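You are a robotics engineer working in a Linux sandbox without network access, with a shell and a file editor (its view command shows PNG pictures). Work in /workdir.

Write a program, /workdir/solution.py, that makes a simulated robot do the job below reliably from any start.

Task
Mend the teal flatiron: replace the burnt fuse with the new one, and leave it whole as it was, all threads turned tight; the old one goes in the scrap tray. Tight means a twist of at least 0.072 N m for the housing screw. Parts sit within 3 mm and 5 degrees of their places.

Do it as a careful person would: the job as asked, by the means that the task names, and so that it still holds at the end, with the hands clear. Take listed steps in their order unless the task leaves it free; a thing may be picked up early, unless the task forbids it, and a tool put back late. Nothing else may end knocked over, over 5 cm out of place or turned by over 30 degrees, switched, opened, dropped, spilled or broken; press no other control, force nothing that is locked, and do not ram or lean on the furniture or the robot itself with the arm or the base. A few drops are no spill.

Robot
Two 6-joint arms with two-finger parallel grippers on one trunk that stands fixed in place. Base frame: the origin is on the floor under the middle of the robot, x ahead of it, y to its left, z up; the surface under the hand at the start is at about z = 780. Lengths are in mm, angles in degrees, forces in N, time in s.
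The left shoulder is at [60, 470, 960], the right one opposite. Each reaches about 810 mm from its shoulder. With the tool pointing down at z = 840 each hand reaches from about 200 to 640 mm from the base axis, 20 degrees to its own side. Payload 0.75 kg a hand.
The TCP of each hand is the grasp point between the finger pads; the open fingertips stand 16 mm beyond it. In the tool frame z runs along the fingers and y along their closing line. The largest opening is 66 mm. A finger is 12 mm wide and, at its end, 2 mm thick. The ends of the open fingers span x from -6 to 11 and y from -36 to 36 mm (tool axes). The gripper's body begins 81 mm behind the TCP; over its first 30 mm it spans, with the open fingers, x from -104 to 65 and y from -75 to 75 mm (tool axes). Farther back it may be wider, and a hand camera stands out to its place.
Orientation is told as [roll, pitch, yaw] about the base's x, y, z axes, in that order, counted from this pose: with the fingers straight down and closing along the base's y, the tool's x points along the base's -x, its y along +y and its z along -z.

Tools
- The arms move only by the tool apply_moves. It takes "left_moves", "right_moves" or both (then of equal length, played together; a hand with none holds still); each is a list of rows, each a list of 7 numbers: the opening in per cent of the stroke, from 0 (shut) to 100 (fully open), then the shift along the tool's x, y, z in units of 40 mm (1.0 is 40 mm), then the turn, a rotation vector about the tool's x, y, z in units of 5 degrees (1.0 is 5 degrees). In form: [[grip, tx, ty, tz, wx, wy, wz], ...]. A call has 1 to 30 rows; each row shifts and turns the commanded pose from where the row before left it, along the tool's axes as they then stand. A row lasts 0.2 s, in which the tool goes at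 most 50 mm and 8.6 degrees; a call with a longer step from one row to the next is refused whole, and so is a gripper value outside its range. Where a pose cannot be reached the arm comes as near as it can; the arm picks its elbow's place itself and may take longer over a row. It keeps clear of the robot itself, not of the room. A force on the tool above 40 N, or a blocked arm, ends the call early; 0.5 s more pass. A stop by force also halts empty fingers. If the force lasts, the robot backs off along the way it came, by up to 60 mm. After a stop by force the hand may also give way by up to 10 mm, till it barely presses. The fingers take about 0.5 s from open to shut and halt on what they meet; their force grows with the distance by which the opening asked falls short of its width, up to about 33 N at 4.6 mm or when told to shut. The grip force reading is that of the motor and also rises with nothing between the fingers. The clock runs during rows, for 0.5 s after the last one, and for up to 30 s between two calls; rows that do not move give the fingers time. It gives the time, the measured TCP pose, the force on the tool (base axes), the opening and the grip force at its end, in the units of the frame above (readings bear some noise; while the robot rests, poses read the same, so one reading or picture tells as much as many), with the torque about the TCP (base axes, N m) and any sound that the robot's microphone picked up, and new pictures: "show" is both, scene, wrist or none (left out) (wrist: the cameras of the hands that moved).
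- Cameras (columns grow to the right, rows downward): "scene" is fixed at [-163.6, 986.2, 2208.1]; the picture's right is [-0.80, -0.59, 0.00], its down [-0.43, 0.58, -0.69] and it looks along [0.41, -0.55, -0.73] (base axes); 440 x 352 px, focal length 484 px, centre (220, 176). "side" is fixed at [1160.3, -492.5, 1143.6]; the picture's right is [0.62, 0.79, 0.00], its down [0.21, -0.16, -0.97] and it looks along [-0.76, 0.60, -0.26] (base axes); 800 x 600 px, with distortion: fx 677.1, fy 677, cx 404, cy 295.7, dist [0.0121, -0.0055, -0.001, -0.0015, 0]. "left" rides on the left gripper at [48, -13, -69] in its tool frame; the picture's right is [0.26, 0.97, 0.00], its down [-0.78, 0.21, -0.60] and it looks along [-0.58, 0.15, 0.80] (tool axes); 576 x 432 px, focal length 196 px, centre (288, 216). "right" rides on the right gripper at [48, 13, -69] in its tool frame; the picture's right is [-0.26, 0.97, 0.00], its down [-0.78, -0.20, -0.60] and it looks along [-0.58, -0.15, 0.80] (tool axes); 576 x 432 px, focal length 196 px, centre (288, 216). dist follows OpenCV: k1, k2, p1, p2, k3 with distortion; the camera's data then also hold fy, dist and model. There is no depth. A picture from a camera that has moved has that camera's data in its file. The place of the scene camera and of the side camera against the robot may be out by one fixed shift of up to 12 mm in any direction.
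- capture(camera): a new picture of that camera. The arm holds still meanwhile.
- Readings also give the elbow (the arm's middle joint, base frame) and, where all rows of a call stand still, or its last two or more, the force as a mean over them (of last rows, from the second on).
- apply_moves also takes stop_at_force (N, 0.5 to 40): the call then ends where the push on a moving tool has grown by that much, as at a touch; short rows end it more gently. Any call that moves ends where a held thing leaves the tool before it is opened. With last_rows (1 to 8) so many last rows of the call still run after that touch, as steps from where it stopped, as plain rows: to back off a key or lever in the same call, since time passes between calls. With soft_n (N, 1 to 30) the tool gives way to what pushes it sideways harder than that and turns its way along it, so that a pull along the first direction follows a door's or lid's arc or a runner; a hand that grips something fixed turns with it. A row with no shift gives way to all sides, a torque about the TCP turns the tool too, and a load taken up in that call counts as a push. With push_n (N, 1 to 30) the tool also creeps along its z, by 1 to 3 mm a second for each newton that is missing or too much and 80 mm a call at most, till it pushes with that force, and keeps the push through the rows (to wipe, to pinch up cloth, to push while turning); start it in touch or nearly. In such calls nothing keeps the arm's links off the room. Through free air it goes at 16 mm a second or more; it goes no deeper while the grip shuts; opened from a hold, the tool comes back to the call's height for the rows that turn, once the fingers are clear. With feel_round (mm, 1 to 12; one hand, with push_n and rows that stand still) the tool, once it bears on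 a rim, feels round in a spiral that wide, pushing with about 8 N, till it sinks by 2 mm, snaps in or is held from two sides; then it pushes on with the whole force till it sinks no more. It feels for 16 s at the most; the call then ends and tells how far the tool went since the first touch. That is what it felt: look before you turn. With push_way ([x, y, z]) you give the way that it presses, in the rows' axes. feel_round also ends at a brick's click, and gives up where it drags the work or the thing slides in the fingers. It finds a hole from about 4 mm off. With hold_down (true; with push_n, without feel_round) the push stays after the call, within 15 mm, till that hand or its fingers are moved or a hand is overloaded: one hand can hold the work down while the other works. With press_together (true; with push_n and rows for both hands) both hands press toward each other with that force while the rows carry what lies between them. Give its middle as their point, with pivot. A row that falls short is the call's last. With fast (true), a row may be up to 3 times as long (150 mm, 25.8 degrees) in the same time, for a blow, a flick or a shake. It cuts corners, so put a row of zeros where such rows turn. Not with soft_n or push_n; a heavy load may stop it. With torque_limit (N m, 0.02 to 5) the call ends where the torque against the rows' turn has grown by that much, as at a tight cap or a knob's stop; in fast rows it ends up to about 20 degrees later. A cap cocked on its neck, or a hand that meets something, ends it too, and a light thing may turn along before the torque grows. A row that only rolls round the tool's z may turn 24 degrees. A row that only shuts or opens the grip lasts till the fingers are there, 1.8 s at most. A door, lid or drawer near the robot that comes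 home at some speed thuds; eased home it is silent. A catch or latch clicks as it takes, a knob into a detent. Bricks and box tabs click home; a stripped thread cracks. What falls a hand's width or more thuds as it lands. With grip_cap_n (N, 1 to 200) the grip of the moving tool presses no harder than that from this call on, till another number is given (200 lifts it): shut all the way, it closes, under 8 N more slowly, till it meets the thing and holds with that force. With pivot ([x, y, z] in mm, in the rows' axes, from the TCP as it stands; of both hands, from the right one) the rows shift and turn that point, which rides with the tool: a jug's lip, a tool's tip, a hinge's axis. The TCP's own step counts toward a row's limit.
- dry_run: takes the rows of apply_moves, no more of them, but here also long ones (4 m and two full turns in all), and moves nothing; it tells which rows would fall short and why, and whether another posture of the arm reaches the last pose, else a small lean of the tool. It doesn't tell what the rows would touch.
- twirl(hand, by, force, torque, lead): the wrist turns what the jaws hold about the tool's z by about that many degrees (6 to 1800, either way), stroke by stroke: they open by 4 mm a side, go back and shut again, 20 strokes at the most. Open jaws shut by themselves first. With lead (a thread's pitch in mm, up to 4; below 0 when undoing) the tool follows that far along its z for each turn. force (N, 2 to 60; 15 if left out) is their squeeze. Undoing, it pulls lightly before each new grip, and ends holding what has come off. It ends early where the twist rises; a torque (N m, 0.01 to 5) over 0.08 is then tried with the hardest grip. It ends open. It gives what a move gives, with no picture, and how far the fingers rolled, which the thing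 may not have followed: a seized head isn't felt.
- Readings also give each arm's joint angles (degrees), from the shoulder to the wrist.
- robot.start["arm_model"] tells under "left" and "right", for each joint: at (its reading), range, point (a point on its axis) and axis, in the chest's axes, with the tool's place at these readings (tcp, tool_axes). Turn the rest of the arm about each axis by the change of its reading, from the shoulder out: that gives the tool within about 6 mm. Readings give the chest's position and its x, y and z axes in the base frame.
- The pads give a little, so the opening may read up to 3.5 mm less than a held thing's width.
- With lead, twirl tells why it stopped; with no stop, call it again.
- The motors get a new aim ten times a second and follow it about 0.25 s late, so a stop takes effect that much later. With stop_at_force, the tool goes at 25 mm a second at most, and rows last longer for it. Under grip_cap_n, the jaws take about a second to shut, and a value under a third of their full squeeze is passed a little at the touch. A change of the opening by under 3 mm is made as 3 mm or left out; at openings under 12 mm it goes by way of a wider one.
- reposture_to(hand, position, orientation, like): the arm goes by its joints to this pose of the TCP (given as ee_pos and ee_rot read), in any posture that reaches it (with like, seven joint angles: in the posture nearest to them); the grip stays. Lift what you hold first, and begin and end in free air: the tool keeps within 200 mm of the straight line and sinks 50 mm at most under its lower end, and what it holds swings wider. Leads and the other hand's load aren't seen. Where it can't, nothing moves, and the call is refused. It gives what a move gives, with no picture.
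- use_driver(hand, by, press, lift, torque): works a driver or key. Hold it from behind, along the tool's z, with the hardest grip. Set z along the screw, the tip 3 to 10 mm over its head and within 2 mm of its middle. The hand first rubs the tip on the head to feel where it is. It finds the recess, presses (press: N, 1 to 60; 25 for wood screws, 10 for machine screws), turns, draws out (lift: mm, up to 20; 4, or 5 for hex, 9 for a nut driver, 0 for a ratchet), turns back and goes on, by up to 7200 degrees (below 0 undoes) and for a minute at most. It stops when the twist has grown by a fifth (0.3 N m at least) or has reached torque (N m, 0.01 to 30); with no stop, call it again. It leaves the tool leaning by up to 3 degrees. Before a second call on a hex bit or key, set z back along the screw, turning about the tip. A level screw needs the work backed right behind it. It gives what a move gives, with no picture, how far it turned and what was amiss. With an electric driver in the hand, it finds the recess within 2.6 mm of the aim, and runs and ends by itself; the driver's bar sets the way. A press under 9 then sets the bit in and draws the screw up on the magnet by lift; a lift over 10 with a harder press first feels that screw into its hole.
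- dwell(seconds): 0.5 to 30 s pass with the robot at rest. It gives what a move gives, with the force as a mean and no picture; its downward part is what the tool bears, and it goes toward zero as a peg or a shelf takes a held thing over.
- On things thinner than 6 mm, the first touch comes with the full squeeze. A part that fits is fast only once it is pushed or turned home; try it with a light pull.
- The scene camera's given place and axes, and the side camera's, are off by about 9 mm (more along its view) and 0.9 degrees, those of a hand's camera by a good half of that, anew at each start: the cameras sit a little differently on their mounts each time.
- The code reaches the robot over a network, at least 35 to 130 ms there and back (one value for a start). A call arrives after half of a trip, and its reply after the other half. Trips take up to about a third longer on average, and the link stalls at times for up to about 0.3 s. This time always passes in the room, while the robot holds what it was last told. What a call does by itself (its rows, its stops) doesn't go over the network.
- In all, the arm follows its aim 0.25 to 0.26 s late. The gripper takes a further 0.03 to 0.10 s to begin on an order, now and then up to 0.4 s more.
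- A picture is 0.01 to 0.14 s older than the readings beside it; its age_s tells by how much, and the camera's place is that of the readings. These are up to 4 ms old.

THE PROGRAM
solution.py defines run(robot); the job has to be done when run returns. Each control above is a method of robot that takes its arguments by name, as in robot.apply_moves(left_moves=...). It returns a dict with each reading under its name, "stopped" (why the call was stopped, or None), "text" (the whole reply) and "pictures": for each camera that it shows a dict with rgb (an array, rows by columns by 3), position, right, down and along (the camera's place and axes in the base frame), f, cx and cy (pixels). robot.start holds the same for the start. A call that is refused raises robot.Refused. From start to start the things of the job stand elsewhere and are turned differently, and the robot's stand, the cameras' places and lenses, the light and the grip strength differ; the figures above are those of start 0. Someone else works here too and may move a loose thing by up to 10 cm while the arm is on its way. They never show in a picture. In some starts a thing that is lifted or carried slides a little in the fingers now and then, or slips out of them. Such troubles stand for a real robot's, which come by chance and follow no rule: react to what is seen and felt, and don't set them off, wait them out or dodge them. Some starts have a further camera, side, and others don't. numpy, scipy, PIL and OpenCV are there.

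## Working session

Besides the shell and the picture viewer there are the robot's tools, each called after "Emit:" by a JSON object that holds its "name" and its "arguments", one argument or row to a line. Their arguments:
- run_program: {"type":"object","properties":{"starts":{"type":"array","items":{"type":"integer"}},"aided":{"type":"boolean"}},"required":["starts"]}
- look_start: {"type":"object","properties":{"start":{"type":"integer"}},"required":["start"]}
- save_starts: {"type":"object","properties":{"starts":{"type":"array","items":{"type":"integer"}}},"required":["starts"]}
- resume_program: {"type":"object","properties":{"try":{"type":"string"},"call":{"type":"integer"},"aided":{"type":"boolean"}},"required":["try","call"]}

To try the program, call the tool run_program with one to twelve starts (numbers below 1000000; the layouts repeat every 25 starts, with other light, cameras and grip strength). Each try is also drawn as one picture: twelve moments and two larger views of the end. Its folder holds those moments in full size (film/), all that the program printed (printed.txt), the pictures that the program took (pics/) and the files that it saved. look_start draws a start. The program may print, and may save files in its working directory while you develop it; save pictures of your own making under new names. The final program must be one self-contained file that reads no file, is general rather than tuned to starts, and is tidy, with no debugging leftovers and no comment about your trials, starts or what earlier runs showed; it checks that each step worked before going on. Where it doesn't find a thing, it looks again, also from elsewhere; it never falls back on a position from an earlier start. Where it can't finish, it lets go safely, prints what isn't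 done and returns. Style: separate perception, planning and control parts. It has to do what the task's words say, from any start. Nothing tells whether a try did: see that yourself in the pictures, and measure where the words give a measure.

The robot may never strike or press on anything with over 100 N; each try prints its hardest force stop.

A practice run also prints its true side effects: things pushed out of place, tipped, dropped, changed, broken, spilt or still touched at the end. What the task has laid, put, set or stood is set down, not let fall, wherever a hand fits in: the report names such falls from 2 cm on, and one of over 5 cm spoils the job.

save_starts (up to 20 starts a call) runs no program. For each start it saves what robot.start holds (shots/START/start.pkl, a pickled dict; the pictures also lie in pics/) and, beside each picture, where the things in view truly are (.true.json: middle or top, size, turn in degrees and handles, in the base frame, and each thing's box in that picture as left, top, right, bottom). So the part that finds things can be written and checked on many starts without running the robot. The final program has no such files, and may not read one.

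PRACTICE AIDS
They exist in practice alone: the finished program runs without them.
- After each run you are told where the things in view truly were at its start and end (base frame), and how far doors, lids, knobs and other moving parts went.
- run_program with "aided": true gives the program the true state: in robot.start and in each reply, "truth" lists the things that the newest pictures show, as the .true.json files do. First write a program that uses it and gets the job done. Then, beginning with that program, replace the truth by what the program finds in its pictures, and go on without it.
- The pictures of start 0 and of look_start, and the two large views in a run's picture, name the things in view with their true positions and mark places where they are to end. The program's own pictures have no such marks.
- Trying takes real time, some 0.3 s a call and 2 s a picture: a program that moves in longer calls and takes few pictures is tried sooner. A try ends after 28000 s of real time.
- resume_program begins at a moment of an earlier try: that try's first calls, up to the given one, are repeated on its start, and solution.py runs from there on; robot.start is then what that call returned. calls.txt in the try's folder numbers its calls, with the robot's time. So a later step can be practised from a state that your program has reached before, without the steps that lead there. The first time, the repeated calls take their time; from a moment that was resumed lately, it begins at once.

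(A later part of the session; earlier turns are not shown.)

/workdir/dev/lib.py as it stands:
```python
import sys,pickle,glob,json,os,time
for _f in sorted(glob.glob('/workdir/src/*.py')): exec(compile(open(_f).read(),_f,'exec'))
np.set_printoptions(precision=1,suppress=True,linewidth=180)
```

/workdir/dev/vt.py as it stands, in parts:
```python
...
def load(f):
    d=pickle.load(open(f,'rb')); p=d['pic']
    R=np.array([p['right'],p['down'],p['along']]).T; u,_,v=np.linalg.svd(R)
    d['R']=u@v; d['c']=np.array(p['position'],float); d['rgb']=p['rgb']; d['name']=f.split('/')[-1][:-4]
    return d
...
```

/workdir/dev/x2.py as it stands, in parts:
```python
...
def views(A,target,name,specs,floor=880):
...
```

```bash
cd /workdir; cat dev/sl.sh dev/turns.py; awk '$1>1686 && $1<2290' runs/057_start112/log.txt | grep -vE 'TEXT|PROBE|torque grew|<grip|resync' | cut -c1-190 | head -150
```

```text
#!/bin/bash
# compact screw log: sl.sh run from-pattern
awk "/$2/{f=1} f" /workdir/runs/$1/log.txt | grep -v -e '<settle' -e '<sink' -e '<travel' -e '<grip' -e '<shift' | sed -e 's/\[[0-9. -]*\] e\[/e[/; s/needle[^|]*|//; s/  */ /g; s/ sd .*//; s/<strokes \(\[[^]]*\]\) \[[0-9. -]*\]/S\1/; s/soleplate/sp/; s/ t0\b//g; s/\.0\b//g; s/^ *[0-9.]* //' | cut -c1-${3:-110}
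"""true screw angle over a run: turns.py run"""
import sys,pickle,glob,re,numpy as np
for run in sys.argv[1:]:
    d='/workdir/runs/'+run; D=pickle.load(open(d+'/views.pkl','rb'))[1]; L=open(d+'/log.txt').read().splitlines()
    fing={}; acc={'rear':0,'nose':0}; end=None
    for l in L:
        m=re.search(r'>stand_over (\w+)',l)
        if m: end=m.group(1)
        m=re.search(r'<strokes \[(\d+),([-\d.]+),',l)
        if m: acc[end]-=int(m.group(1))*float(m.group(2))
        m=re.search(r'VIEW (\d+)',l)
        if m: fing[int(m.group(1))]=dict(acc)
    for end,sgn in(('rear',-1),('nose',1)):
        tot=0; last=0; lf=0; out=[]
        for k,v in enumerate(D):
            sp=[t for t in v['truth'] if t['name']=='black skirt' or t['name']=='grey soleplate']
            if sp: ref=sp[0]
            for t in v['truth']:
                if t['name']=='housing screw' and (t['centre'][1]-ref['centre'][1])*sgn>0 and k in fing:
                    a=t['yaw']-ref['yaw']; e=(fing[k][end]-lf)*.8; step=e+(a-last-e+180)%360-180
                    if abs(step)>3 or e: out.append('%d:%.0f/%.0f z%d'%(k,tot+step,fing[k][end],t['centre'][2]))
                    tot+=step; last=a; lf=fing[k][end]
        print(run,end,' '.join(out))
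1686.6 1050  <travel left [410.8 110.2 955.4] e[ 0.4 -0.9  0.4 -0.1 -0.1 -0.3] F[ 0.4 -0.2  0.3] tz -0.029 gap 45.4 
1686.6 1051  VIEW 135 left screw [405, 216, 857] y-165.0 t36| needle [393, 178, 873] y-128.0 t36| soleplate [405, 119, 822] y90.0 t0
1686.6 1051  sight iron q0.84 n199 d [-1.1  1.2  0.  -0.2  0.1  0.1] sd [0.3 0.1 0.3 0.1 0.2 0.2]
1686.6 1051 <locate iron [410.1 125.1 854.6] [410.  132.6 787.9] y90.2 t0.2 
1686.6 1051 == turn the nose screw tight wall 2730
1686.6 1051 >stand_over nose
1686.6 1051  <stance stance(left nose lean 16 to 0 sw 22.5) 
1694.5 1053   <travel left [410.  219.3 946.4] e[ 0.2  0.3  0.3 -0.2 -0.3  0.1] F[-0.2 -0.1 -0.9] tz -0.019 gap 21.4 
1694.5 1054   VIEW 136 left 
1694.5 1054   sight iron q0.71 n163 d [ 0.5 -0.6  0.3 -0.1  0.2  0.1] sd [0.6 0.2 0.7 0.2 0.3 0.2]
1694.5 1054  <locate iron [410.6 124.5 854.9] [410.4 132.1 788.2] y90.3 t0.2 
1698.7 1058  VIEW 137 left 
1698.7 1058  sight iron q0.74 n95 d [-0.1  0.6  0.   0.  -0.  -0.3] sd [0.8 0.3 0.6 0.3 0.4 0.2]
1698.7 1058  head [-0.4  5.9] in tool [-7.7 -0.3 21.7]
1698.7 1058 >turn_screw stance(left nose lean 16 to 0 sw 22.5) -0.70
1702.0 1061   <settle [409.5 224.7 878.6] e[-0.7 -0.2 -0.5  0.  -0.  -0.3] F[ 3.7 -1.6 -0.3] tz -0.018 gap 15.4 
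1709.3 1068   <sink [-0.09,True] [410.4 225.  866.4] e[ 0.2  0.1 -0.1  0.2  0.4 -0.1] F[-0.6 -0.3  4. ] tz 0.030 gap 15.6 
1709.3 1068  <ready [410.4 225.  866.4] e[ 0.2  0.1 -0.1  0.2  0.4 -0.1] F[-0.6 -0.3  4. ] tz 0.030 gap 15.6 
1716.0 1069  <strokes [3,45.00,13.50] [413.7 224.2 867. ]  F[ 3.4 -2.6  6.3] tz -0.081 gap 8.1 
1717.3 1071  VIEW 138 left screw [404, 218, 856] y108.0 t46| needle [392, 182, 871] y-131.0 t32| soleplate [404, 120, 822] y91.0 t0
1717.3 1071  sight iron q0.76 n62 d [-1.  -3.5 -0.8 -0.1 -0.   1.4] sd [0.8 0.3 0.8 0.4 0.4 0.3]
1717.3 1071  head [5.  4.7] in tool [ 1.1 -0.2 11.7]
1717.3 1071   <sink [0.90,True] [412.4 225.2 866.3] e[ 0.5 -0.9  0.9  0.1  0.6 -0.8] F[-0.3 -0.   3.5] tz -0.016 gap 12.9 
1717.3 1071  <ready [412.4 225.2 866.3] e[ 0.5 -0.9  0.9  0.1  0.6 -0.8] F[-0.3 -0.   3.5] tz -0.016 gap 12.9 
1724.4 1072  <strokes [3,45.00,13.50] [412.5 223.  866.5]  F[ 2.2 -1.6  5.4] tz -0.062 gap 8.1 
1725.4 1074  VIEW 139 left screw [404, 218, 856] y-16.0 t43| needle [402, 190, 854] y-133.0 t10
1725.4 1074  sight iron q0.46 n61 d [-3.3  0.   0.5 -0.   0.1 -1.2] sd [1.3 0.4 0.7 0.4 0.4 0.5]
1725.4 1074  head [0.2 0.5] in tool [-0.9 -0.5 11.4]
1727.6 1076   <settle [412.3 226.1 869.6] e[ 0.1 -0.4  0.2 -0.1 -0.3 -0.1] F[ 4.3 -2.3 -1.4] tz -0.021 gap 13.0 
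1730.7 1079   <sink [1.03,True] [412.6 227.1 866.4] e[ 0.4  0.5  1.   0.1 -0.2 -0.3] F[-2.6  3.3  8. ] tz 0.012 gap 13.3 
1730.7 1079  <ready [412.6 227.1 866.4] e[ 0.4  0.5  1.   0.1 -0.2 -0.3] F[-2.6  3.3  8. ] tz 0.012 gap 13.3 
1737.2 1080  <strokes [3,45.00,13.50] [413.8 223.8 866.1]  F[ 0.7 -2.1  3.9] tz -0.038 gap 8.1 
1738.5 1082  VIEW 140 left screw [406, 218, 855] y-119.0 t33| needle [404, 189, 843] y-133.0 t0| soleplate [405, 121, 822] y90.0 t0
1738.5 1082  sight iron q0.94 n63 d [-3.6 -3.8 -0.5 -0.2  0.1 -0.8] sd [0.8 0.3 0.6 0.4 0.4 0.3]
1738.5 1082  head [3.8 3.5] in tool [-0.3  0.3 11.5]
1744.9 1088   <settle [414.6 226.5 870.6] e[ 0.8  0.2  1.  -0.1 -0.2  0.2] F[0.3 0.3 1.4] tz 0.014 gap 13.0 
1748.0 1091   <sink [0.54,True] [414.2 226.  866.1] e[ 0.4 -0.3  0.5  0.4  0.  -0.1] F[-5.2  4.   5. ] tz 0.009 gap 13.3 
1748.0 1091  <ready [414.2 226.  866.1] e[ 0.4 -0.3  0.5  0.4  0.  -0.1] F[-5.2  4.   5. ] tz 0.009 gap 13.3 
1755.1 1092  <strokes [3,45.00,13.50] [415.1 218.6 866.1]  F[-2.9 -0.7  9.9] tz -0.032 gap 8.1 
1756.1 1094  VIEW 141 left screw [407, 217, 855] y162.0 t22| needle [406, 191, 843] y-134.0 t0| soleplate [406, 123, 822] y90.0 t0
1756.1 1094  sight iron q0.94 n62 d [-3.1 -2.4 -0.3 -0.1  0.1  0. ] sd [0.8 0.3 0.5 0.4 0.4 0.3]
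1756.1 1094  head [ 3.8 -2.5] in tool [ 1.5  1.3 11.8]
1758.3 1096   <settle [413.8 221.3 868.7] e[-0.7 -0.  -1.2 -0.   0.3 -0.2] F[ 0.2 -0.8 -3.4] tz -0.006 gap 13.0 
1761.4 1099   <sink [0.28,True] [415.4 220.7 866.2] e[ 1.  -0.7  0.3  0.3  0.1 -0.1] F[-2.4  2.3  3.1] tz -0.000 gap 12.9 
1761.4 1099  <ready [415.4 220.7 866.2] e[ 1.  -0.7  0.3  0.3  0.1 -0.1] F[-2.4  2.3  3.1] tz -0.000 gap 12.9 
1767.9 1100  <strokes [3,45.00,13.50] [410.8 215.7 866.2]  F[-7.1  0.6 14.4] tz -0.080 gap 5.5 
1769.0 1102  VIEW 142 left screw [406, 217, 855] y86.0 t0| needle [407, 190, 843] y172.0 t0| soleplate [406, 121, 822] y90.0 t0
1769.0 1102  sight iron q0.94 n63 d [-2.9  0.4  0.1  0.   0.1 -0.7] sd [0.8 0.3 0.5 0.4 0.4 0.3]
1769.0 1102  head [-0.1  0.8] in tool [-2.   1.9 10.2]
1773.2 1106   <settle [413.2 222.7 871.5] e[ 0.6  0.2  1.  -0.1 -0.4  0. ] F[ 4.3 -2.5 -0.1] tz 0.004 gap 13.5 
1777.3 1110   <sink [-0.18,True] [412.5 223.  866.3] e[-0.1  0.5 -0.2  0.   0.1 -0.1] F[-2.6  1.9  5.1] tz -0.017 gap 13.7 
1777.3 1110  <ready [412.5 223.  866.3] e[-0.1  0.5 -0.2  0.   0.1 -0.1] F[-2.6  1.9  5.1] tz -0.017 gap 13.7 
1783.2 1111  <strokes [3,45.00,13.50] [412.1 218.2 865.7]  F[-3.3  1.   7.2] tz -0.065 gap 7.6 
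1784.2 1113  VIEW 143 left screw [406, 218, 855] y-8.0 t0| needle [406, 191, 843] y173.0 t0| soleplate [406, 122, 822] y90.0 t0
1784.2 1113  sight iron q0.94 n62 d [-0.5  0.   0.   0.   0.   0.5] sd [0.8 0.3 0.5 0.4 0.4 0.3]
1784.2 1113  head [1.1 0.5] in tool [-2.   1.9 10.5]
1786.4 1115   <settle [412.1 222.8 869.9] e[-0.3 -0.2 -0.5 -0.1 -0.  -0.1] F[ 3.8 -1.9 -0.6] tz -0.033 gap 13.7 
1789.6 1118   <sink [-0.14,True] [413.2 223.2 866.3] e[ 0.8  0.2 -0.1 -0.  -0.1  0. ] F[0.  1.  5.6] tz -0.007 gap 13.7 
1789.6 1118  <ready [413.2 223.2 866.3] e[ 0.8  0.2 -0.1 -0.  -0.1  0. ] F[0.  1.  5.6] tz -0.007 gap 13.7 
1795.9 1119  <strokes [3,45.00,13.50] [410.5 219.4 865.7]  F[-3.  -0.5 10.7] tz -0.055 gap 7.3 
1796.9 1121  VIEW 144 left screw [405, 220, 855] y-116.0 t0| needle [405, 193, 843] y164.0 t0| soleplate [405, 125, 822] y90.0 t0
1796.9 1121  sight iron q0.94 n62 d [-1.8  1.3  0.1  0.1  0.   0.1] sd [0.8 0.3 0.5 0.4 0.4 0.3]
1796.9 1121  head [0.8 1.1] in tool [-3.5  2.   9.9]
1801.2 1125   <settle [411.2 225.2 871. ] e[ 0.1 -0.2  0.4 -0.1 -0.1  0.2] F[ 3.6 -2.2 -1.5] tz 0.026 gap 13.3 
1804.3 1128   <sink [-0.29,True] [412.1 224.9 866.3] e[ 1.  -0.5 -0.3 -0.  -0.5  0.1] F[0.2 0.9 5. ] tz -0.033 gap 13.7 
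1804.3 1128  <ready [412.1 224.9 866.3] e[ 1.  -0.5 -0.3 -0.  -0.5  0.1] F[0.2 0.9 5. ] tz -0.033 gap 13.7 
1811.2 1129  <strokes [3,45.00,13.50] [410.2 221.4 865.8]  F[-3.1  0.5  9. ] tz -0.043 gap 7.6 
1812.6 1131  VIEW 145 left screw [405, 221, 854] y135.0 t0| needle [405, 194, 843] y164.0 t0| soleplate [406, 125, 822] y90.0 t0
1812.6 1131  sight iron q0.94 n62 d [-0.7  0.7  0.1  0.1  0.   0. ] sd [0.8 0.3 0.5 0.4 0.4 0.3]
1812.6 1131  head [0.5 0.2] in tool [-1.7  1.6 11. ]
1814.8 1133   <settle [411.2 226.8 869.9] e[ 0.3  0.5 -0.7 -0.1  0.2  0.1] F[-0.3 -0.1 -3. ] tz -0.020 gap 13.7 
1818.9 1137   <sink [-0.50,True] [411.8 225.6 866.1] e[ 0.9 -0.7 -0.5  0.4  0.4 -0.3] F[-1.9  1.2  3.2] tz -0.002 gap 13.3 
1818.9 1137  <ready [411.8 225.6 866.1] e[ 0.9 -0.7 -0.5  0.4  0.4 -0.3] F[-1.9  1.2  3.2] tz -0.002 gap 13.3 
1825.3 1138  <strokes [3,45.00,13.50] [410.2 221.9 865.6]  F[-2.   0.1 11. ] tz -0.074 gap 7.6 
1826.6 1140  VIEW 146 left screw [405, 221, 854] y14.0 t0| needle [406, 194, 843] y164.0 t0
1826.6 1140  sight iron q0.94 n62 d [ 0.3 -0.1  0.   0.  -0.  -0.2] sd [0.8 0.3 0.5 0.4 0.4 0.3]
1826.6 1140  head [-0.4  0.2] in tool [-2.3  0.9 11. ]
1833.0 1146   <settle [411.4 225.8 870.2] e[ 0.3 -0.6 -0.2 -0.1 -0.6  0.2] F[ 1.4 -0.3 -1.2] tz -0.013 gap 13.7 
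1836.1 1149   <sink [-0.07,True] [410.7 226.8 866.3] e[-0.4  0.3 -0.1  0.1 -0.2 -0.3] F[-2.2  0.3  4. ] tz 0.006 gap 13.8 
1836.1 1149  <ready [410.7 226.8 866.3] e[-0.4  0.3 -0.1  0.1 -0.2 -0.3] F[-2.2  0.3  4. ] tz 0.006 gap 13.8 
1842.7 1150  <strokes [3,45.00,13.50] [410.6 223.3 866. ]  F[-1.  -1.2  1.9] tz -0.081 gap 7.8 
1843.8 1152  VIEW 147 left screw [405, 221, 854] y-100.0 t0| needle [406, 194, 843] y163.0 t0
1843.8 1152  sight iron q0.94 n61 d [-0.8 -0.1  0.1  0.   0.   0.1] sd [0.8 0.3 0.6 0.4 0.4 0.3]
1843.8 1152  head [ 1.1 -0.4] in tool [-0.6  0.5 12.2]
1845.9 1154   <settle [410.7 225.8 870.7] e[-0.5 -0.2  0.3  0.  -0.1 -0.1] F[-0.1 -0.1 -2.5] tz 0.015 gap 13.8 
1850.1 1158   <sink [-0.34,True] [411.8 225.4 866.1] e[ 0.6 -0.6 -0.3  0.4  0.2  0. ] F[-4.3  3.7  4.9] tz -0.029 gap 13.9 
1850.1 1158  <ready [411.8 225.4 866.1] e[ 0.6 -0.6 -0.3  0.4  0.2  0. ] F[-4.3  3.7  4.9] tz -0.029 gap 13.9 
1856.6 1159  <strokes [3,45.00,13.50] [409.6 218.8 866.6]  F[-5.3  0.6 13.5] tz -0.082 gap 5.2 
1858.0 1161  VIEW 148 left screw [406, 220, 854] y-158.0 t0| needle [405, 194, 843] y134.0 t0| soleplate [405, 125, 822] y90.0 t0
1858.0 1161  sight iron q0.94 n62 d [-0.5 -0.2 -0.   0.   0.  -0.7] sd [0.8 0.3 0.5 0.4 0.4 0.3]
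1858.0 1161  head [-0.7 -0.1] in tool [-2.6  1.1 11.4]
1862.2 1165   <settle [411.9 225.1 871.6] e[ 0.6 -0.6  1.3 -0.4 -0.4  0.3] F[ 4.1 -1.9 -0.6] tz 0.015 gap 13.3 
1866.4 1169   <sink [-0.12,True] [411.1 225.4 866.2] e[-0.1 -0.3 -0.1  0.1 -0.2  0. ] F[-2.6  1.9  6. ] tz 0.017 gap 13.7 
1866.4 1169  <ready [411.1 225.4 866.2] e[-0.1 -0.3 -0.1  0.1 -0.2  0. ] F[-2.6  1.9  6. ] tz 0.017 gap 13.7 
1872.9 1170  <strokes [3,45.00,13.50] [411.2 222.3 865.6]  F[-5.9  2.1 15.7] tz -0.104 gap 7.6 
1874.0 1172  VIEW 149 left screw [406, 221, 853] y113.0 t0| needle [406, 194, 843] y133.0 t0| soleplate [405, 125, 822] y89.0 t0
1874.0 1172  sight iron q0.94 n62 d [ 0.3  0.3 -0.   0.  -0.  -0.2] sd [0.8 0.3 0.6 0.4 0.4 0.3]
1874.0 1172  head [0.2 0.2] in tool [-1.4  1.5 11.9]
1876.1 1174   <settle [412.2 226.  870.4] e[ 0.1 -0.2 -0.   0.2  0.  -0. ] F[ 0.2 -0.6 -1.1] tz -0.015 gap 13.7 
1880.3 1178   <sink [-0.02,True] [412.8 225.  866.4] e[ 0.7 -1.2 -0.   0.3  0.2 -0.1] F[-2.4  0.5  3.4] tz -0.032 gap 13.5 
1880.3 1178  <ready [412.8 225.  866.4] e[ 0.7 -1.2 -0.   0.3  0.2 -0.1] F[-2.4  0.5  3.4] tz -0.032 gap 13.5 
1886.7 1179  <strokes [3,45.00,13.50] [411.3 223.1 865.8]  F[-1.2 -1.1 10.5] tz -0.059 gap 7.6 
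1887.8 1181  VIEW 150 left screw [406, 221, 853] y2.0 t0
1887.8 1181  sight iron q0.94 n62 d [-0.6 -0.4 -0.2  0.   0.   0.4] sd [0.8 0.3 0.5 0.4 0.4 0.3]
1887.8 1181  head [0.5 0.5] in tool [-0.5  1.4 12.4]
1892.0 1185   <settle [411.2 226.4 870.2] e[-0.2  0.1  0.   0.1 -0.1 -0.1] F[ 3.1 -1.8 -1.7] tz -0.025 gap 13.7 
1895.1 1188   <sink [0.06,True] [412.3 226.7 866.2] e[ 0.9  0.4  0.1  0.1 -0.1 -0.3] F[-0.1  1.8  5.9] tz 0.037 gap 13.8 
1895.1 1188  <ready [412.3 226.7 866.2] e[ 0.9  0.4  0.1  0.1 -0.1 -0.3] F[-0.1  1.8  5.9] tz 0.037 gap 13.8 
1901.4 1189  <strokes [3,45.00,13.50] [410.7 222.5 865.7]  F[ 0.5 -2.1 10.1] tz -0.003 gap 7.6 
1902.4 1191  VIEW 151 left screw [406, 221, 853] y-109.0 t0
1902.4 1191  sight iron q0.94 n63 d [-0.7  0.1  0.2  0.   0.  -0.5] sd [0.8 0.3 0.5 0.4 0.4 0.3]
1902.4 1191  head [ 0.2 -0.1] in tool [-1.7  1.1 12.3]
1919.4 1203   <settle [411.7 226.5 869.7] e[-0.   0.2 -0.9 -0.  -0.1  0. ] F[ 0.4  0.3 -3.1] tz -0.001 gap 13.9 
1923.5 1207   <sink [-0.33,True] [412.3 226.2 866.2] e[ 0.5 -0.1 -0.3  0.2  0.3 -0.1] F[-2.5  4.1  4.3] tz 0.052 gap 13.9 
1923.5 1207  <ready [412.3 226.2 866.2] e[ 0.5 -0.1 -0.3  0.2  0.3 -0.1] F[-2.5  4.1  4.3] tz 0.052 gap 13.9 
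1930.3 1208  <strokes [3,45.00,13.50] [411.  222.2 865.8]  F[-5.4  0.5  7.4] tz -0.087 gap 7.6 
1931.3 1210  VIEW 152 left screw [406, 221, 853] y101.0 t0
1931.3 1210  sight iron q0.94 n62 d [ 0.4 -0.2 -0.1  0.  -0.  -0. ] sd [0.8 0.3 0.5 0.4 0.4 0.3]
1931.3 1210  head [-0.4 -0.4] in tool [-1.8  1.3 12.4]
1951.4 1225   <settle [411.4 226.1 870.1] e[-0.3  0.4 -0.2  0.1  0.1 -0.2] F[ 3.9 -2.6 -1.5] tz -0.004 gap 13.8 
1954.5 1228   <sink [0.14,True] [411.9 225.6 866.4] e[ 0.1 -0.1  0.1  0.2  0.1  0.3] F[1.2 1.1 4.5] tz 0.000 gap 13.8 
1954.5 1228  <ready [411.9 225.6 866.4] e[ 0.1 -0.1  0.1  0.2  0.1  0.3] F[1.2 1.1 4.5] tz 0.000 gap 13.8 
1961.2 1229  <strokes [3,45.00,13.50] [410.7 222.7 865.9]  F[-0.6 -0.2  7.5] tz -0.051 gap 7.6 
1962.2 1231  VIEW 153 left screw [406, 221, 852] y-47.0 t0| needle [405, 194, 843] y133.0 t0
1962.2 1231  sight iron q0.94 n61 d [ 0.   0.2  0.1  0.  -0.   0.4] sd [0.8 0.3 0.6 0.4 0.4 0.3]
1962.2 1231  head [-0.1  0.2] in tool [-1.5  1.1 12.7]
1979.4 1243   <settle [411.3 225.7 870.7] e[ 0.3 -0.5  0.2 -0.1  0.  -0.2] F[ 4.7 -1.7 -0.7] tz 0.002 gap 13.8 
1982.5 1246   <sink [-0.43,True] [410.7 226.9 866.1] e[-0.3  0.8 -0.4  0.2  0.3 -0.1] F[-4.   3.2  6.2] tz -0.024 gap 14.1 
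1982.5 1246  <ready [410.7 226.9 866.1] e[-0.3  0.8 -0.4  0.2  0.3 -0.1] F[-4.   3.2  6.2] tz -0.024 gap 14.1 
1989.1 1247  <strokes [3,45.00,13.50] [410.7 222.4 865.7]  F[-4.1  2.5 11.4] tz -0.109 gap 7.6 
1990.1 1249  VIEW 154 left screw [406, 221, 852] y157.0 t0| needle [406, 194, 843] y133.0 t0
1990.1 1249  sight iron q0.94 n63 d [-0.   0.1  0.1  0.   0.  -0.3] sd [0.8 0.3 0.5 0.4 0.4 0.3]
1990.1 1249  head [-0.1 -0.4] in tool [-2.   1.7 12.9]
2009.9 1264   <settle [412.  226.  870.6] e[ 0.7  0.2  0.2  0.1 -0.2 -0.2] F[-0.4 -0.5 -1.9] tz 0.010 gap 13.9 
2014.1 1268   <sink [-0.13,True] [411.7 225.9 866.4] e[ 0.4  0.1 -0.1  0.1  0.4  0. ] F[-3.   1.4  3.1] tz 0.023 gap 13.9 
2014.1 1268  <ready [411.7 225.9 866.4] e[ 0.4  0.1 -0.1  0.1  0.4  0. ] F[-3.   1.4  3.1] tz 0.023 gap 13.9 
2020.9 1269  <strokes [3,45.00,13.50] [409.7 219.5 866. ]  F[-7.7  0.2 11.8] tz -0.081 gap 4.5 
2022.3 1271  VIEW 155 left screw [406, 221, 852] y21.0 t0| needle [405, 194, 843] y116.0 t0
2022.3 1271  sight iron q0.94 n63 d [-0.2  0.5  0.1  0.   0.  -0.3] sd [0.8 0.3 0.5 0.4 0.4 0.3]
2022.3 1271  head [ 0.2 -0.7] in tool [-4.1  1.1 12.1]
2040.7 1284   <settle [411.7 226.3 870.8] e[-0.   0.7  0.2 -0.   0.1 -0.2] F[ 2.  -1.5 -1.5] tz 0.001 gap 13.5 
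2043.8 1287   <sink [-0.15,True] [412.3 225.5 866.4] e[ 0.7 -0.1 -0.1 -0.2 -0.1 -0.2] F[1.2 1.  4.8] tz -0.021 gap 13.3 
2043.8 1287  <ready [412.3 225.5 866.4] e[ 0.7 -0.1 -0.1 -0.2 -0.1 -0.2] F[1.2 1.  4.8] tz -0.021 gap 13.3 
2050.3 1288  <strokes [3,45.00,13.50] [410.6 222.1 865.7]  F[-3.4  0.3 10.8] tz -0.100 gap 7.5 
2051.6 1290  VIEW 156 left screw [406, 221, 851] y-120.0 t0| needle [406, 194, 843] y114.0 t0
2051.6 1290  sight iron q0.94 n62 d [ 0.1  0.5  0.1  0.  -0.   0.3] sd [0.8 0.3 0.5 0.4 0.4 0.3]
2051.6 1290  head [ 0.2 -0.4] in tool [-2.3  1.2 13. ]
2070.8 1304   <settle [411.7 225.4 869.9] e[ 0.1 -0.4 -0.7  0.1 -0.1 -0. ] F[ 4.1 -2.1 -0.7] tz 0.008 gap 13.9 
2072.9 1306   <sink [-0.27,True] [411.7 227.1 866.3] e[ 0.2  1.3 -0.3  0.2  0.2 -0.1] F[-0.3  2.3  4. ] tz 0.037 gap 13.9 
2072.9 1306  <ready [411.7 227.1 866.3] e[ 0.2  1.3 -0.3  0.2  0.2 -0.1] F[-0.3  2.3  4. ] tz 0.037 gap 13.9 
```

```bash
cd /workdir; cat > dev/tr.py <<'E'
"""true states over a run: tr.py run name-substrings [from_t to_t]"""
import sys,pickle,numpy as np
run=sys.argv[1]; keys=sys.argv[2].split(','); t0,t1=(float(sys.argv[3]),float(sys.argv[4])) if len(sys.argv)>3 else (0,1e9)
D=pickle.load(open('/workdir/runs/'+run+'/views.pkl','rb'))[1]; last={}
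for k,v in enumerate(D):
    if not t0<=v['t']<=t1: continue
    out=[]
    for t in v['truth']:
        if any(s in t['name'] for s in keys) and 'centre' in t and 'driver' not in t['name']:
            s='%s %s y%s t%s'%(t['name'].split()[-1],[round(x) for x in t['centre']],t.get('yaw'),t.get('tilt'))
            if s not in last.get(t['name'],[])[-2:]: out.append(s)
            last.setdefault(t['name'],[]).append(s)
    if out: print('v%d %.0f %s'%(k,v['t'],v['held'] or ''),' | '.join(out))
E
for a in "100 1250 1660" "104 1480 1875" "110 1170 1615" "112 1140 1690"; do set -- $a; echo == $1; python3 dev/tr.py 057_start$1 screw,needle,housing $2 $3 | cut -c1-200; done
```

```text
== 100
v92 1268  housing [456, 31, 874] y90.0 t0 | screw [457, -76, 855] y117.0 t0 | screw [456, 113, 855] y15.0 t0 | needle [456, 86, 843] y-89.0 t0
v95 1287 housing housing [455, 33, 891] y90.0 t1 | screw [456, -75, 866] y108.0 t1 | screw [455, 114, 868] y16.0 t1 | needle [455, 87, 858] y-89.0 t1
v96 1296 housing housing [460, 363, 892] y0.0 t1 | screw [351, 363, 866] y17.0 t1 | screw [540, 362, 869] y-75.0 t1 | needle [514, 362, 859] y-180.0 t1
v97 1308  housing [461, 362, 845] y0.0 t1 | screw [353, 361, 820] y18.0 t1 | screw [542, 361, 822] y-75.0 t1 | needle [516, 362, 824] y-179.0 t26
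v101 1342 tank housing [461, 362, 845] y0.0 t0 | screw [353, 361, 820] y18.0 t0 | screw [542, 361, 822] y-75.0 t0 | needle [516, 362, 824] y-179.0 t25
v124 1601  housing [461, 361, 845] y0.0 t0
v127 1627 housing housing [456, 33, 923] y89.0 t2 | screw [457, 115, 902] y15.0 t2 | needle [457, 88, 891] y-93.0 t2
v128 1650  housing [458, 32, 874] y89.0 t0 | screw [458, 114, 855] y30.0 t0 | needle [458, 87, 843] y-92.0 t0
== 104
v115 1484  housing [406, 39, 874] y91.0 t0 | screw [407, -68, 855] y33.0 t0 | screw [404, 121, 855] y29.0 t0 | needle [405, 94, 843] y-172.0 t0
v118 1504 housing housing [405, 41, 891] y91.0 t1 | screw [407, -67, 866] y35.0 t1 | screw [404, 122, 868] y28.0 t1 | needle [404, 95, 858] y-172.0 t1
v119 1513 housing housing [412, 362, 893] y0.0 t1 | screw [304, 362, 866] y-56.0 t1 | screw [493, 362, 871] y-63.0 t1 | needle [466, 362, 860] y102.0 t1
v120 1526  housing [412, 361, 845] y0.0 t0 | screw [304, 362, 820] y-56.0 t0 | screw [493, 361, 822] y-63.0 t0 | needle [466, 360, 826] y101.0 t1
v138 1695 new fuse needle [465, 360, 826] y101.0 t1
v151 1847 housing housing [401, 42, 928] y90.0 t2 | screw [400, 124, 906] y28.0 t2 | needle [401, 98, 896] y-168.0 t2
v152 1868  housing [405, 38, 874] y90.0 t0 | screw [405, 121, 855] y40.0 t0 | needle [405, 94, 843] y-168.0 t0
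== 110
v88 1171  housing [356, 31, 874] y90.0 t0 | screw [356, -76, 855] y-161.0 t0 | screw [356, 113, 855] y138.0 t0 | needle [356, 86, 843] y-140.0 t0 | screw [794, -154, 809] y120.0 t72
v89 1199  screw [356, -76, 855] y-151.0 t0 | needle [356, 86, 843] y-141.0 t0
v92 1220 housing housing [354, 32, 890] y90.0 t1 | screw [355, -75, 865] y-151.0 t1 | needle [354, 87, 857] y-140.0 t1
v93 1230 housing housing [360, 364, 894] y0.0 t1 | screw [254, 364, 868] y119.0 t1 | needle [415, 365, 861] y130.0 t1
v94 1242  housing [361, 361, 845] y0.0 t0 | screw [255, 360, 820] y119.0 t0 | needle [416, 361, 826] y130.0 t1
v100 1292  screw [444, 360, 822] y47.0 t0
v103 1323 skirt screw [444, 360, 822] y47.0 t0
v124 1576 housing housing [357, 34, 929] y91.0 t1 | needle [356, 88, 896] y-139.0 t1
v125 1588 housing housing [356, 34, 920] y90.0 t0 | needle [355, 89, 886] y-137.0 t0
v126 1608  housing [355, 34, 874] y91.0 t0 | needle [354, 89, 843] y-136.0 t0
== 112
v83 1159  housing [406, 131, 874] y90.0 t0 | screw [405, 24, 855] y-148.0 t0 | screw [406, 213, 855] y-159.0 t0 | needle [406, 186, 843] y-121.0 t0
v86 1180 housing housing [403, 134, 890] y90.0 t4 | screw [404, 28, 858] y-148.0 t4 | screw [404, 216, 871] y-159.0 t4 | needle [404, 190, 860] y-121.0 t2
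v87 1194 housing housing [509, 463, 891] y-180.0 t0 | screw [617, 464, 868] y-58.0 t0 | screw [429, 464, 867] y-69.0 t0 | needle [456, 464, 858] y-31.0 t0
v88 1206  housing [512, 462, 846] y180.0 t0 | screw [620, 463, 823] y-58.0 t0 | screw [432, 463, 822] y-69.0 t0 | needle [458, 463, 826] y-31.0 t1
v129 1582 housing housing [406, 130, 932] y90.0 t0 | screw [407, 211, 907] y-160.0 t0 | needle [406, 185, 898] y-123.0 t0
v130 1602 housing housing [404, 134, 918] y90.0 t3 | screw [403, 217, 899] y-158.0 t3 | needle [394, 182, 916] y-129.0 t37
v131 1615 housing housing [404, 132, 916] y90.0 t1 | screw [403, 213, 893] y-158.0 t1 | needle [394, 180, 912] y-127.0 t36
v132 1634 housing housing [403, 131, 916] y90.0 t1 | screw [402, 212, 893] y-160.0 t1 | needle [393, 179, 912] y-128.0 t35
v133 1648 housing housing [403, 132, 917] y90.0 t0 | screw [403, 212, 893] y-160.0 t0 | needle [394, 179, 912] y-127.0 t35
v134 1664 housing housing [403, 132, 917] y90.0 t1 | screw [404, 214, 893] y-162.0 t1 | needle [393, 180, 913] y-128.0 t35
v135 1687  housing [405, 132, 874] y90.0 t0 | screw [405, 216, 857] y-165.0 t36 | needle [393, 178, 873] y-128.0 t36
```

```bash
cd /workdir; cat dev/rv.py; awk '$1>1540 && $1<1650' runs/057_start110/log.txt | grep -vE 'TEXT|PROBE|torque grew|resync' | cut -c1-210 | head -60; ls runs/057_start110 runs/057_start110/film | head -40
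```

```text
"""load the views of a run: V=load('054_start30'); V[k].bench is the belief just before that view"""
exec(open('/workdir/dev/lib.py').read())
sys.path.insert(0,'/workdir/dev')
def _shape(n): return HEADS[n[6:]] if n.startswith('HEADS.') else globals()[n]
class Views:
    def __init__(s,run):
        s.dir=glob.glob('/workdir/runs/'+run)[0] if not run.startswith('/') else run
        s.model,s.D=pickle.load(open(s.dir+'/views.pkl','rb'))
        s.files=[f for f in sorted(glob.glob(s.dir+'/pics/*.png'),key=lambda f:int(f.split('/')[-1].split('_')[0])) if not f.split('/')[-1].startswith('000')] or sorted(glob.glob(s.dir+'/v*.png'))
    def __len__(s): return len(s.D)
    def __getitem__(s,k):
        d=s.D[k]; c=Calibration(Chain(s.model[d['side']],np.array([0,0,960.])),d['mount']); c.values=d['values']
        raw=cv2.imread(s.files[k])[...,::-1].copy(); v=View(dict(d['pic'],rgb=raw),c,d['q'],d['gap']); v.develop(d['gains']); v.raw=raw; v.name='%s v%d'%(s.dir.split('start')[-1],k); v.d=d; v.truth=d['truth']
        B=v.bench=Bench(Thing([_shape(n) for n in d['iron'][0]],d['iron'][1],'iron')); B.board.pose=d['board']; B.loose=[Thing([_shape(n) for n in sh],p,nm) for nm,sh,p in d['loose']]
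        v.balance(B.board,B.others()); return v
    def true(s,k,name): return [t for t in s.D[k]['truth'] if name in t['name']]
load=Views
def draw(view,outlines=(),s=2,crop=None,gam=.8,label='',r=.8):
    im=cv2.resize(np.clip(view.rgb,0,255).astype(np.uint8),None,fx=s,fy=s,interpolation=cv2.INTER_CUBIC); im=(255*(im/255.)**gam).astype(np.uint8)
    for o,P in outlines:
        for a,w,e in zip(view.project(apply(P,o.points)),o.weights,o.misses(P)):
            if abs(a).max()<3000: cv2.circle(im,(int((a[0]*s-.5)*8),int((a[1]*s-.5)*8)),int(8*r),(0,255,0) if w>.3 and abs(e)<1.2 else (255,0,255),-1,cv2.LINE_AA,3)
    if crop is not None: im=im[int(crop[1]*s):int(crop[3]*s),int(crop[0]*s):int(crop[2]*s)].copy()
    cv2.putText(im,view.name+' '+label,(3,12),0,.45,(255,255,0),1,cv2.LINE_AA); return im
def show(v,thing=None,spread=Bench.LYING,**k):
    thing=thing or v.bench.iron; S=v.bench.sighting(thing,[v],spread)
    return draw(v,[(S.outlines[0],S.pose)],label='q%.2f n%d'%(S.quality,S.count),**k)
def around(v,p,w=60,h=45):
    u=np.clip(v.project(np.array(p,float)),(w,h),v.size-(w,h)).astype(int); return (u[0]-w,u[1]-h,u[0]+w,u[1]+h)
def sheet(ims,cols=2,out='/workdir/v/m.png'):
    h=max(i.shape[0] for i in ims); w=max(i.shape[1] for i in ims); ims=[np.pad(i,((0,h-i.shape[0]),(0,w-i.shape[1]),(0,0))) for i in ims]; ims+=[ims[0]*0]*(-len(ims)%cols)
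    cv2.imwrite(out,np.vstack([np.hstack(ims[i:i+cols]) for i in range(0,len(ims),cols)])[...,::-1])
1540.2  982  <back_off [317.9  10.7 893.2]  F[ 0.6 -0.6 -1.6] tz 0.021 gap 45.1 
1542.8  984  <travel left [318.2  11.8 893.6] e[-1.  -0.3 -2.5  0.2  0.1 -0.2] F[-0.8  1.2 -0.2] tz -0.019 gap 45.1 
1542.8  985  VIEW 121 left 
1542.8  985  sight iron q0.88 n412 d [ 0.1 -0.8 -0.1  0.3  0.5  0. ] sd [0.1 0.1 0.2 0.2 0.2 0.1]
1542.8  985 <locate iron [350.7  24.7 817.9] [350.4  32.6 788.7] y90.2 t0.5 
1542.8  985 == put the housing on wall 2640
1542.8  985 >bring housing [[350.4  32.6 788.7] y90.2 t0.5] [[ 0.4 -0.2 54. ]]
1542.8  985  <carry [move(grip(left lean 0 w 29.5 hd -0) -> [350.4  32.6 788.7] y90.2 t0.5),True] 
1542.8  985   >pick housing grip(left lean 0 w 29.5 hd -0)
1542.8  985    >close_on housing grip(left lean 0 w 29.5 hd -0)
1549.0  987      <travel left [337.  356.5 929.5] e[ 0.1 -2.9  1.7 -0.3 -0.3 -0.1] F[ 1.2 -1.  -0.3] tz -0.011 gap 45.1 
1549.0  988      VIEW 122 left 
1549.0  988      sight housing q0.87 n212 d [-0.2 -0.1  0.3 -0.   0.1 -0. ] sd [0.3 0.1 0.3 0.1 0.3 0.2]
1549.0  988     <locate housing [356.9 359.1 834.3] [356.8 359.  759.6] y-0.5 t0.1 
1551.5  991     VIEW 123 left 
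1551.5  991     sight housing q0.85 n177 d [-0.1 -0.2  0.4 -0.1  0.1 -0. ] sd [0.4 0.1 0.3 0.1 0.3 0.2]
1557.6  997     <settle [336.8 359.7 900.4] e[ 0.2  0.6 -0.4 -0.2 -0.2 -0. ] F[ 1.4 -1.3 -1.6] tz -0.019 gap 45.1 
1561.5 1001     <sink [0.51,False] [337.3 359.5 883.2] e[ 0.7  0.4  0.5 -0.1  0.   0.2] F[ 0.3 -0.1  1.5] tz -0.020 gap 45.1 
1565.4 1005     <settle [336.4 358.8 882.6] e[-0.2 -0.2 -0.1 -0.   0.2 -0.2] F[ 1.5 -1.  -1.5] tz -0.010 gap 45.1 
1566.8 1006     <grip [0,3] [336.4 359.  882.7]  F[ 1.6 -0.6 -0.3] tz -0.010 gap 29.6 
1568.5 1007    <back_off [336.  359.  931.6]  F[ 0.4 -0.1 -5.1] tz 0.010 gap 29.6 
1568.5 1007  <pick [336.  359.  931.6]  F[ 0.4 -0.1 -5.1] tz 0.010 gap 29.6 
1576.2 1009 <travel left [352.3  10.3 966.3] e[ 0.4 -1.1 -5.3  0.4  0.2  0. ] F[ 2.  -3.5 -0.6] tz -0.010 gap 29.6 
1576.2 1010  VIEW 124 left housing [357, 34, 929] y91.0 t1| needle [356, 88, 896] y-139.0 t1
1576.2 1010  sight housing q0.85 n168 d [-0.2  1.2  0.3  0.2 -0.   0.2] sd [0.3 0.1 0.2 0.1 0.2 0.2]
1576.2 1010 <weigh_up [-1.1 -0.2 -0.2  0.   0.2 -0.2] F[ 2.  -3.5 -0.6] 
1576.2 1010 sight iron q0.00 n0 d [0. 0. 0. 0. 0. 0.] sd [1.5 1.5 0.5 0.2 0.2 1. ]
1576.2 1010 >insert housing [351.6  10.6 911.4] y90.0 t0.5
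1578.5 1012  <settle [351.4  10.7 957. ] e[-0.3  0.2 -1.5 -0.1 -0.1 -0.1] F[ 4.4 -8.3 -0.6] tz -0.011 gap 29.6 
1585.4 1019  <sink [4.73,True] [352.1  10.6 916.2] e[0.5 0.  4.7 0.4 0.3 0.1] F[-0.2  1.7  3.1] tz 0.052 gap 29.6 
1588.2 1021  VIEW 125 left housing [356, 34, 920] y90.0 t0| needle [355, 89, 886] y-137.0 t0| soleplate [355, 22, 822] y90.0 t0
1588.2 1021  sight housing q0.84 n165 d [ 0.  -0.6 -0.4 -1.3  0.  -0. ] sd [0.3 0.1 0.2 0.1 0.2 0.2]
1588.2 1021 <weigh_up [-0.5  0.  -0.1 -0.  -1.3  0.1] F[-0.2 -0.1 -5.3] 
1588.2 1021 sight iron q0.00 n0 d [0. 0. 0. 0. 0. 0.] sd [1.5 1.5 0.5 0.2 0.2 1. ]
1588.2 1021 >insert housing [351.6  10.1 911.3] y90.0 t1.5
1591.4 1024  <settle [351.5  10.3 956.4] e[-0.1  0.2 -2.   0.1 -0.1  0.3] F[ 0.2  0.5 -4.7] tz 0.008 gap 29.6 
1601.2 1034  <sink [0.98,True] [351.1  11.1 912.3] e[-0.5  1.   1.   0.6  0.4  0.3] F[-3.3  3.6  8.8] tz -0.003 gap 29.6 
1601.2 1034 >release
1603.4 1036  <grip [46,3] [351.   11.2 912.5]  F[ 0.6 -0.8  0.2] tz 0.010 gap 45.5 
1605.0 1037  <back_off [350.   11.2 953.6]  F[-4.   6.6 -1.7] tz 0.008 gap 45.5 
1607.5 1039  <travel left [351.    9.4 953.2] e[-0.6 -0.7 -3.1  0.   0.   0. ] F[-0.6  0.5 -0.4] tz 0.021 gap 45.5 
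1607.5 1040  VIEW 126 left needle [354, 89, 843] y-136.0 t0| soleplate [355, 21, 822] y91.0 t0
1607.5 1040  sight iron q0.94 n203 d [-1.2  0.9  0.3 -0.2  0.2  0.3] sd [0.3 0.1 0.3 0.1 0.2 0.1]
1607.5 1040 <locate iron [349.7  25.5 855.8] [349.5  33.  789.1] y90.4 t0.3 
1607.5 1040 == turn the nose screw tight wall 2693
1607.5 1040 >stand_over nose
1607.5 1040  <stance stance(left nose lean 16 to 0 sw 22.5) 
1615.1 1042   <travel left [347.9 121.  911.2] e[-1.2  1.6 -1.   0.1 -0.1 -0.2] F[ 0.1 -0.3 -0.2] tz -0.032 gap 21.5 
1615.1 1043   VIEW 127 left screw [352, 117, 856] y127.0 t37
1615.1 1043   sight iron q0.91 n127 d [-0.2 -0.6  0.5 -0.1  0.1 -0. ] sd [0.3 0.2 0.5 0.2 0.2 0.2]
1615.1 1043  <locate iron [349.5  24.9 855.9] [349.4  32.4 789.2] y90.4 t0.2 
1618.5 1046  <grip [15.50,1] [348.3 119.1 879.7]  F[-0.3  0.6  1. ] tz -0.002 gap 15.5 
1618.5 1047  VIEW 128 left 
1618.5 1047  sight iron q0.95 n81 d [-0.   0.   0.3 -0.   0.  -0.1] sd [0.7 0.3 0.6 0.4 0.4 0.2]
1618.5 1047  head [-4.9  2.9] in tool [-3.6  4.2 21.9]
1618.5 1047 >turn_screw stance(left nose lean 16 to 0 sw 22.5) -0.70
1621.7 1050   <settle [344.  121.3 879.3] e[-0.1 -0.4  0.4 -0.1 -0.1 -0.1] F[ 3.8 -2.6 -0.7] tz 0.026 gap 15.5 
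1626.6 1055   <sink [-0.31,True] [344.7 121.2 867.2] e[ 0.6 -0.5 -0.3  0.1 -0.1 -0.4] F[-0.8  1.   3.8] tz 0.033 gap 15.5 
1626.6 1055  <ready [344.7 121.2 867.2] e[ 0.6 -0.5 -0.3  0.1 -0.1 -0.4] F[-0.8  1.   3.8] tz 0.033 gap 15.5 
1632.9 1056  <strokes [3,45.00,13.50] [344.9 119.2 865.5]  F[-0.3  0.4  1.3] tz -0.025 gap 0.0 
runs/057_start110:
calls.txt
film
film.png
log.txt
moves.pkl
pics
printed.txt
solution.py
views.pkl

runs/057_start110/film:
00_0s.png
01_52s.png
02_115s.png
03_204s.png
04_327s.png
05_514s.png
06_795s.png
07_982s.png
08_1217s.png
09_1497s.png
10_1844s.png
11_2195s.png
```

```bash
cd /workdir; python3 - <<'E'
import pickle
D=pickle.load(open('runs/057_start110/views.pkl','rb'))[1]
seen={}
for v in D:
    for t in v['truth']:
        seen.setdefault(t['name'],t)
for n,t in seen.items(): print(n,{k:x for k,x in t.items() if k not in('name','box')})
E
```

```text
black skirt {'centre': [355.0, 33.0, 818.0], 'size': [249.0, 122.0, 35.0], 'yaw': 90.0, 'tilt': 0, 'foot_top_z': [800.0, 836.0]}
teal housing {'centre': [354.0, 32.0, 874.0], 'size': [247.0, 119.0, 105.0], 'yaw': 90.0, 'tilt': 0, 'foot_top_z': [821.0, 927.0]}
new fuse {'centre': [460.0, -78.0, 800.0], 'size': [12.0, 36.0, 13.0], 'yaw': 127.0, 'tilt': 0, 'foot_top_z': [794.0, 807.0]}
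housing screw {'centre': [355.0, 114.0, 850.0], 'size': [9.0, 9.0, 15.0], 'yaw': 90.0, 'tilt': 0, 'foot_top_z': [843.0, 858.0]}
red steam needle {'centre': [355.0, 87.0, 841.0], 'size': [22.0, 22.0, 66.0], 'yaw': 90.0, 'tilt': 0, 'foot_top_z': [808.0, 875.0]}
white heel rest {'centre': [355.0, -84.0, 856.0], 'size': [47.0, 90.0, 85.0], 'yaw': 90.0, 'tilt': 0, 'foot_top_z': [813.0, 898.0]}
scrap {'top': [425.0, -255.0, 797.0], 'size': [94.0, 74.0], 'yaw': -158.0}
grey soleplate {'centre': [355.0, 18.0, 822.0], 'size': [253.0, 106.0, 58.0], 'yaw': 90.0, 'tilt': 0, 'foot_top_z': [792.0, 851.0]}
iron job board {'centre': [415.0, 20.0, 791.0], 'size': [780.0, 320.0, 20.0], 'yaw': -90.0, 'tilt': 0, 'foot_top_z': [780.0, 803.0]}
cross screwdriver {'centre': [300.0, -250.0, 808.0], 'size': [204.0, 34.0, 31.0], 'yaw': -90.0, 'tilt': 1, 'foot_top_z': [792.0, 823.0], 'handles': [[300.0, -194.0, 807.0]]}
scrap tray {'centre': [425.0, -255.0, 804.0], 'size': [100.0, 80.0, 22.0], 'yaw': -158.0, 'tilt': 0, 'foot_top_z': [793.0, 816.0]}
iron leaflet {'centre': [695.0, 300.0, 913.0], 'size': [420.0, 193.0, 265.0], 'yaw': -90.0, 'tilt': 0, 'foot_top_z': [780.0, 1045.0]}
plastic cup {'centre': [580.0, 620.0, 830.0], 'size': [74.0, 72.0, 100.0], 'yaw': -90.0, 'tilt': 0, 'foot_top_z': [780.0, 880.0]}
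red steam seal {'centre': [783.0, -138.0, 809.0], 'size': [14.0, 14.0, 7.0], 'yaw': -90.0, 'tilt': 0, 'foot_top_z': [806.0, 813.0]}
iron heel cover {'centre': [792.0, -244.0, 813.0], 'size': [15.0, 120.0, 126.0], 'yaw': -112.0, 'tilt': 90, 'foot_top_z': [806.0, 821.0]}
iron soleplate {'centre': [763.0, -335.0, 815.0], 'size': [207.0, 106.0, 18.0], 'yaw': 147.0, 'tilt': 180, 'foot_top_z': [806.0, 824.0]}
small screw {'centre': [794.0, -154.0, 809.0], 'size': [7.0, 7.0, 8.0], 'yaw': 120.0, 'tilt': 72, 'foot_top_z': [804.0, 813.0]}
bit case lid {'centre': [829.0, -100.0, 819.0], 'handles': [[793.0, -118.0, 819.0]], 'moves': 'turns', 'axis': [-0.46, 0.89, 0.0], 'pivot': [865.0, -82.0, 818.0], 'now': -0.0, 'shut_open': [0.0, 165.0]}
screwdriver bit case {'centre': [826.0, -92.0, 810.0], 'size': [146.0, 76.0, 8.0], 'yaw': -63.0, 'tilt': 0, 'foot_top_z': [806.0, 814.0]}
yellow mains tester {'centre': [861.0, -241.0, 812.0], 'size': [13.0, 13.0, 132.0], 'yaw': 170.0, 'tilt': 90, 'foot_top_z': [806.0, 819.0]}
pale blue tank {'centre': [355.0, 18.0, 835.0], 'size': [165.0, 100.0, 26.0], 'yaw': 92.0, 'tilt': 0, 'foot_top_z': [821.0, 848.0]}
large fibre router front antenna {'centre': [864.0, 171.0, 838.0], 'handles': [[876.0, 187.0, 840.0]], 'moves': 'turns', 'axis': [0.78, -0.62, 0.02], 'pivot': [819.0, 115.0, 834.0], 'now': 4.4, 'shut_open': [4.0, 95.0]}
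burnt fuse {'centre': [355.0, -37.0, 812.0], 'size': [12.0, 36.0, 13.0], 'yaw': 90.0, 'tilt': 0, 'foot_top_z': [805.0, 818.0]}
```

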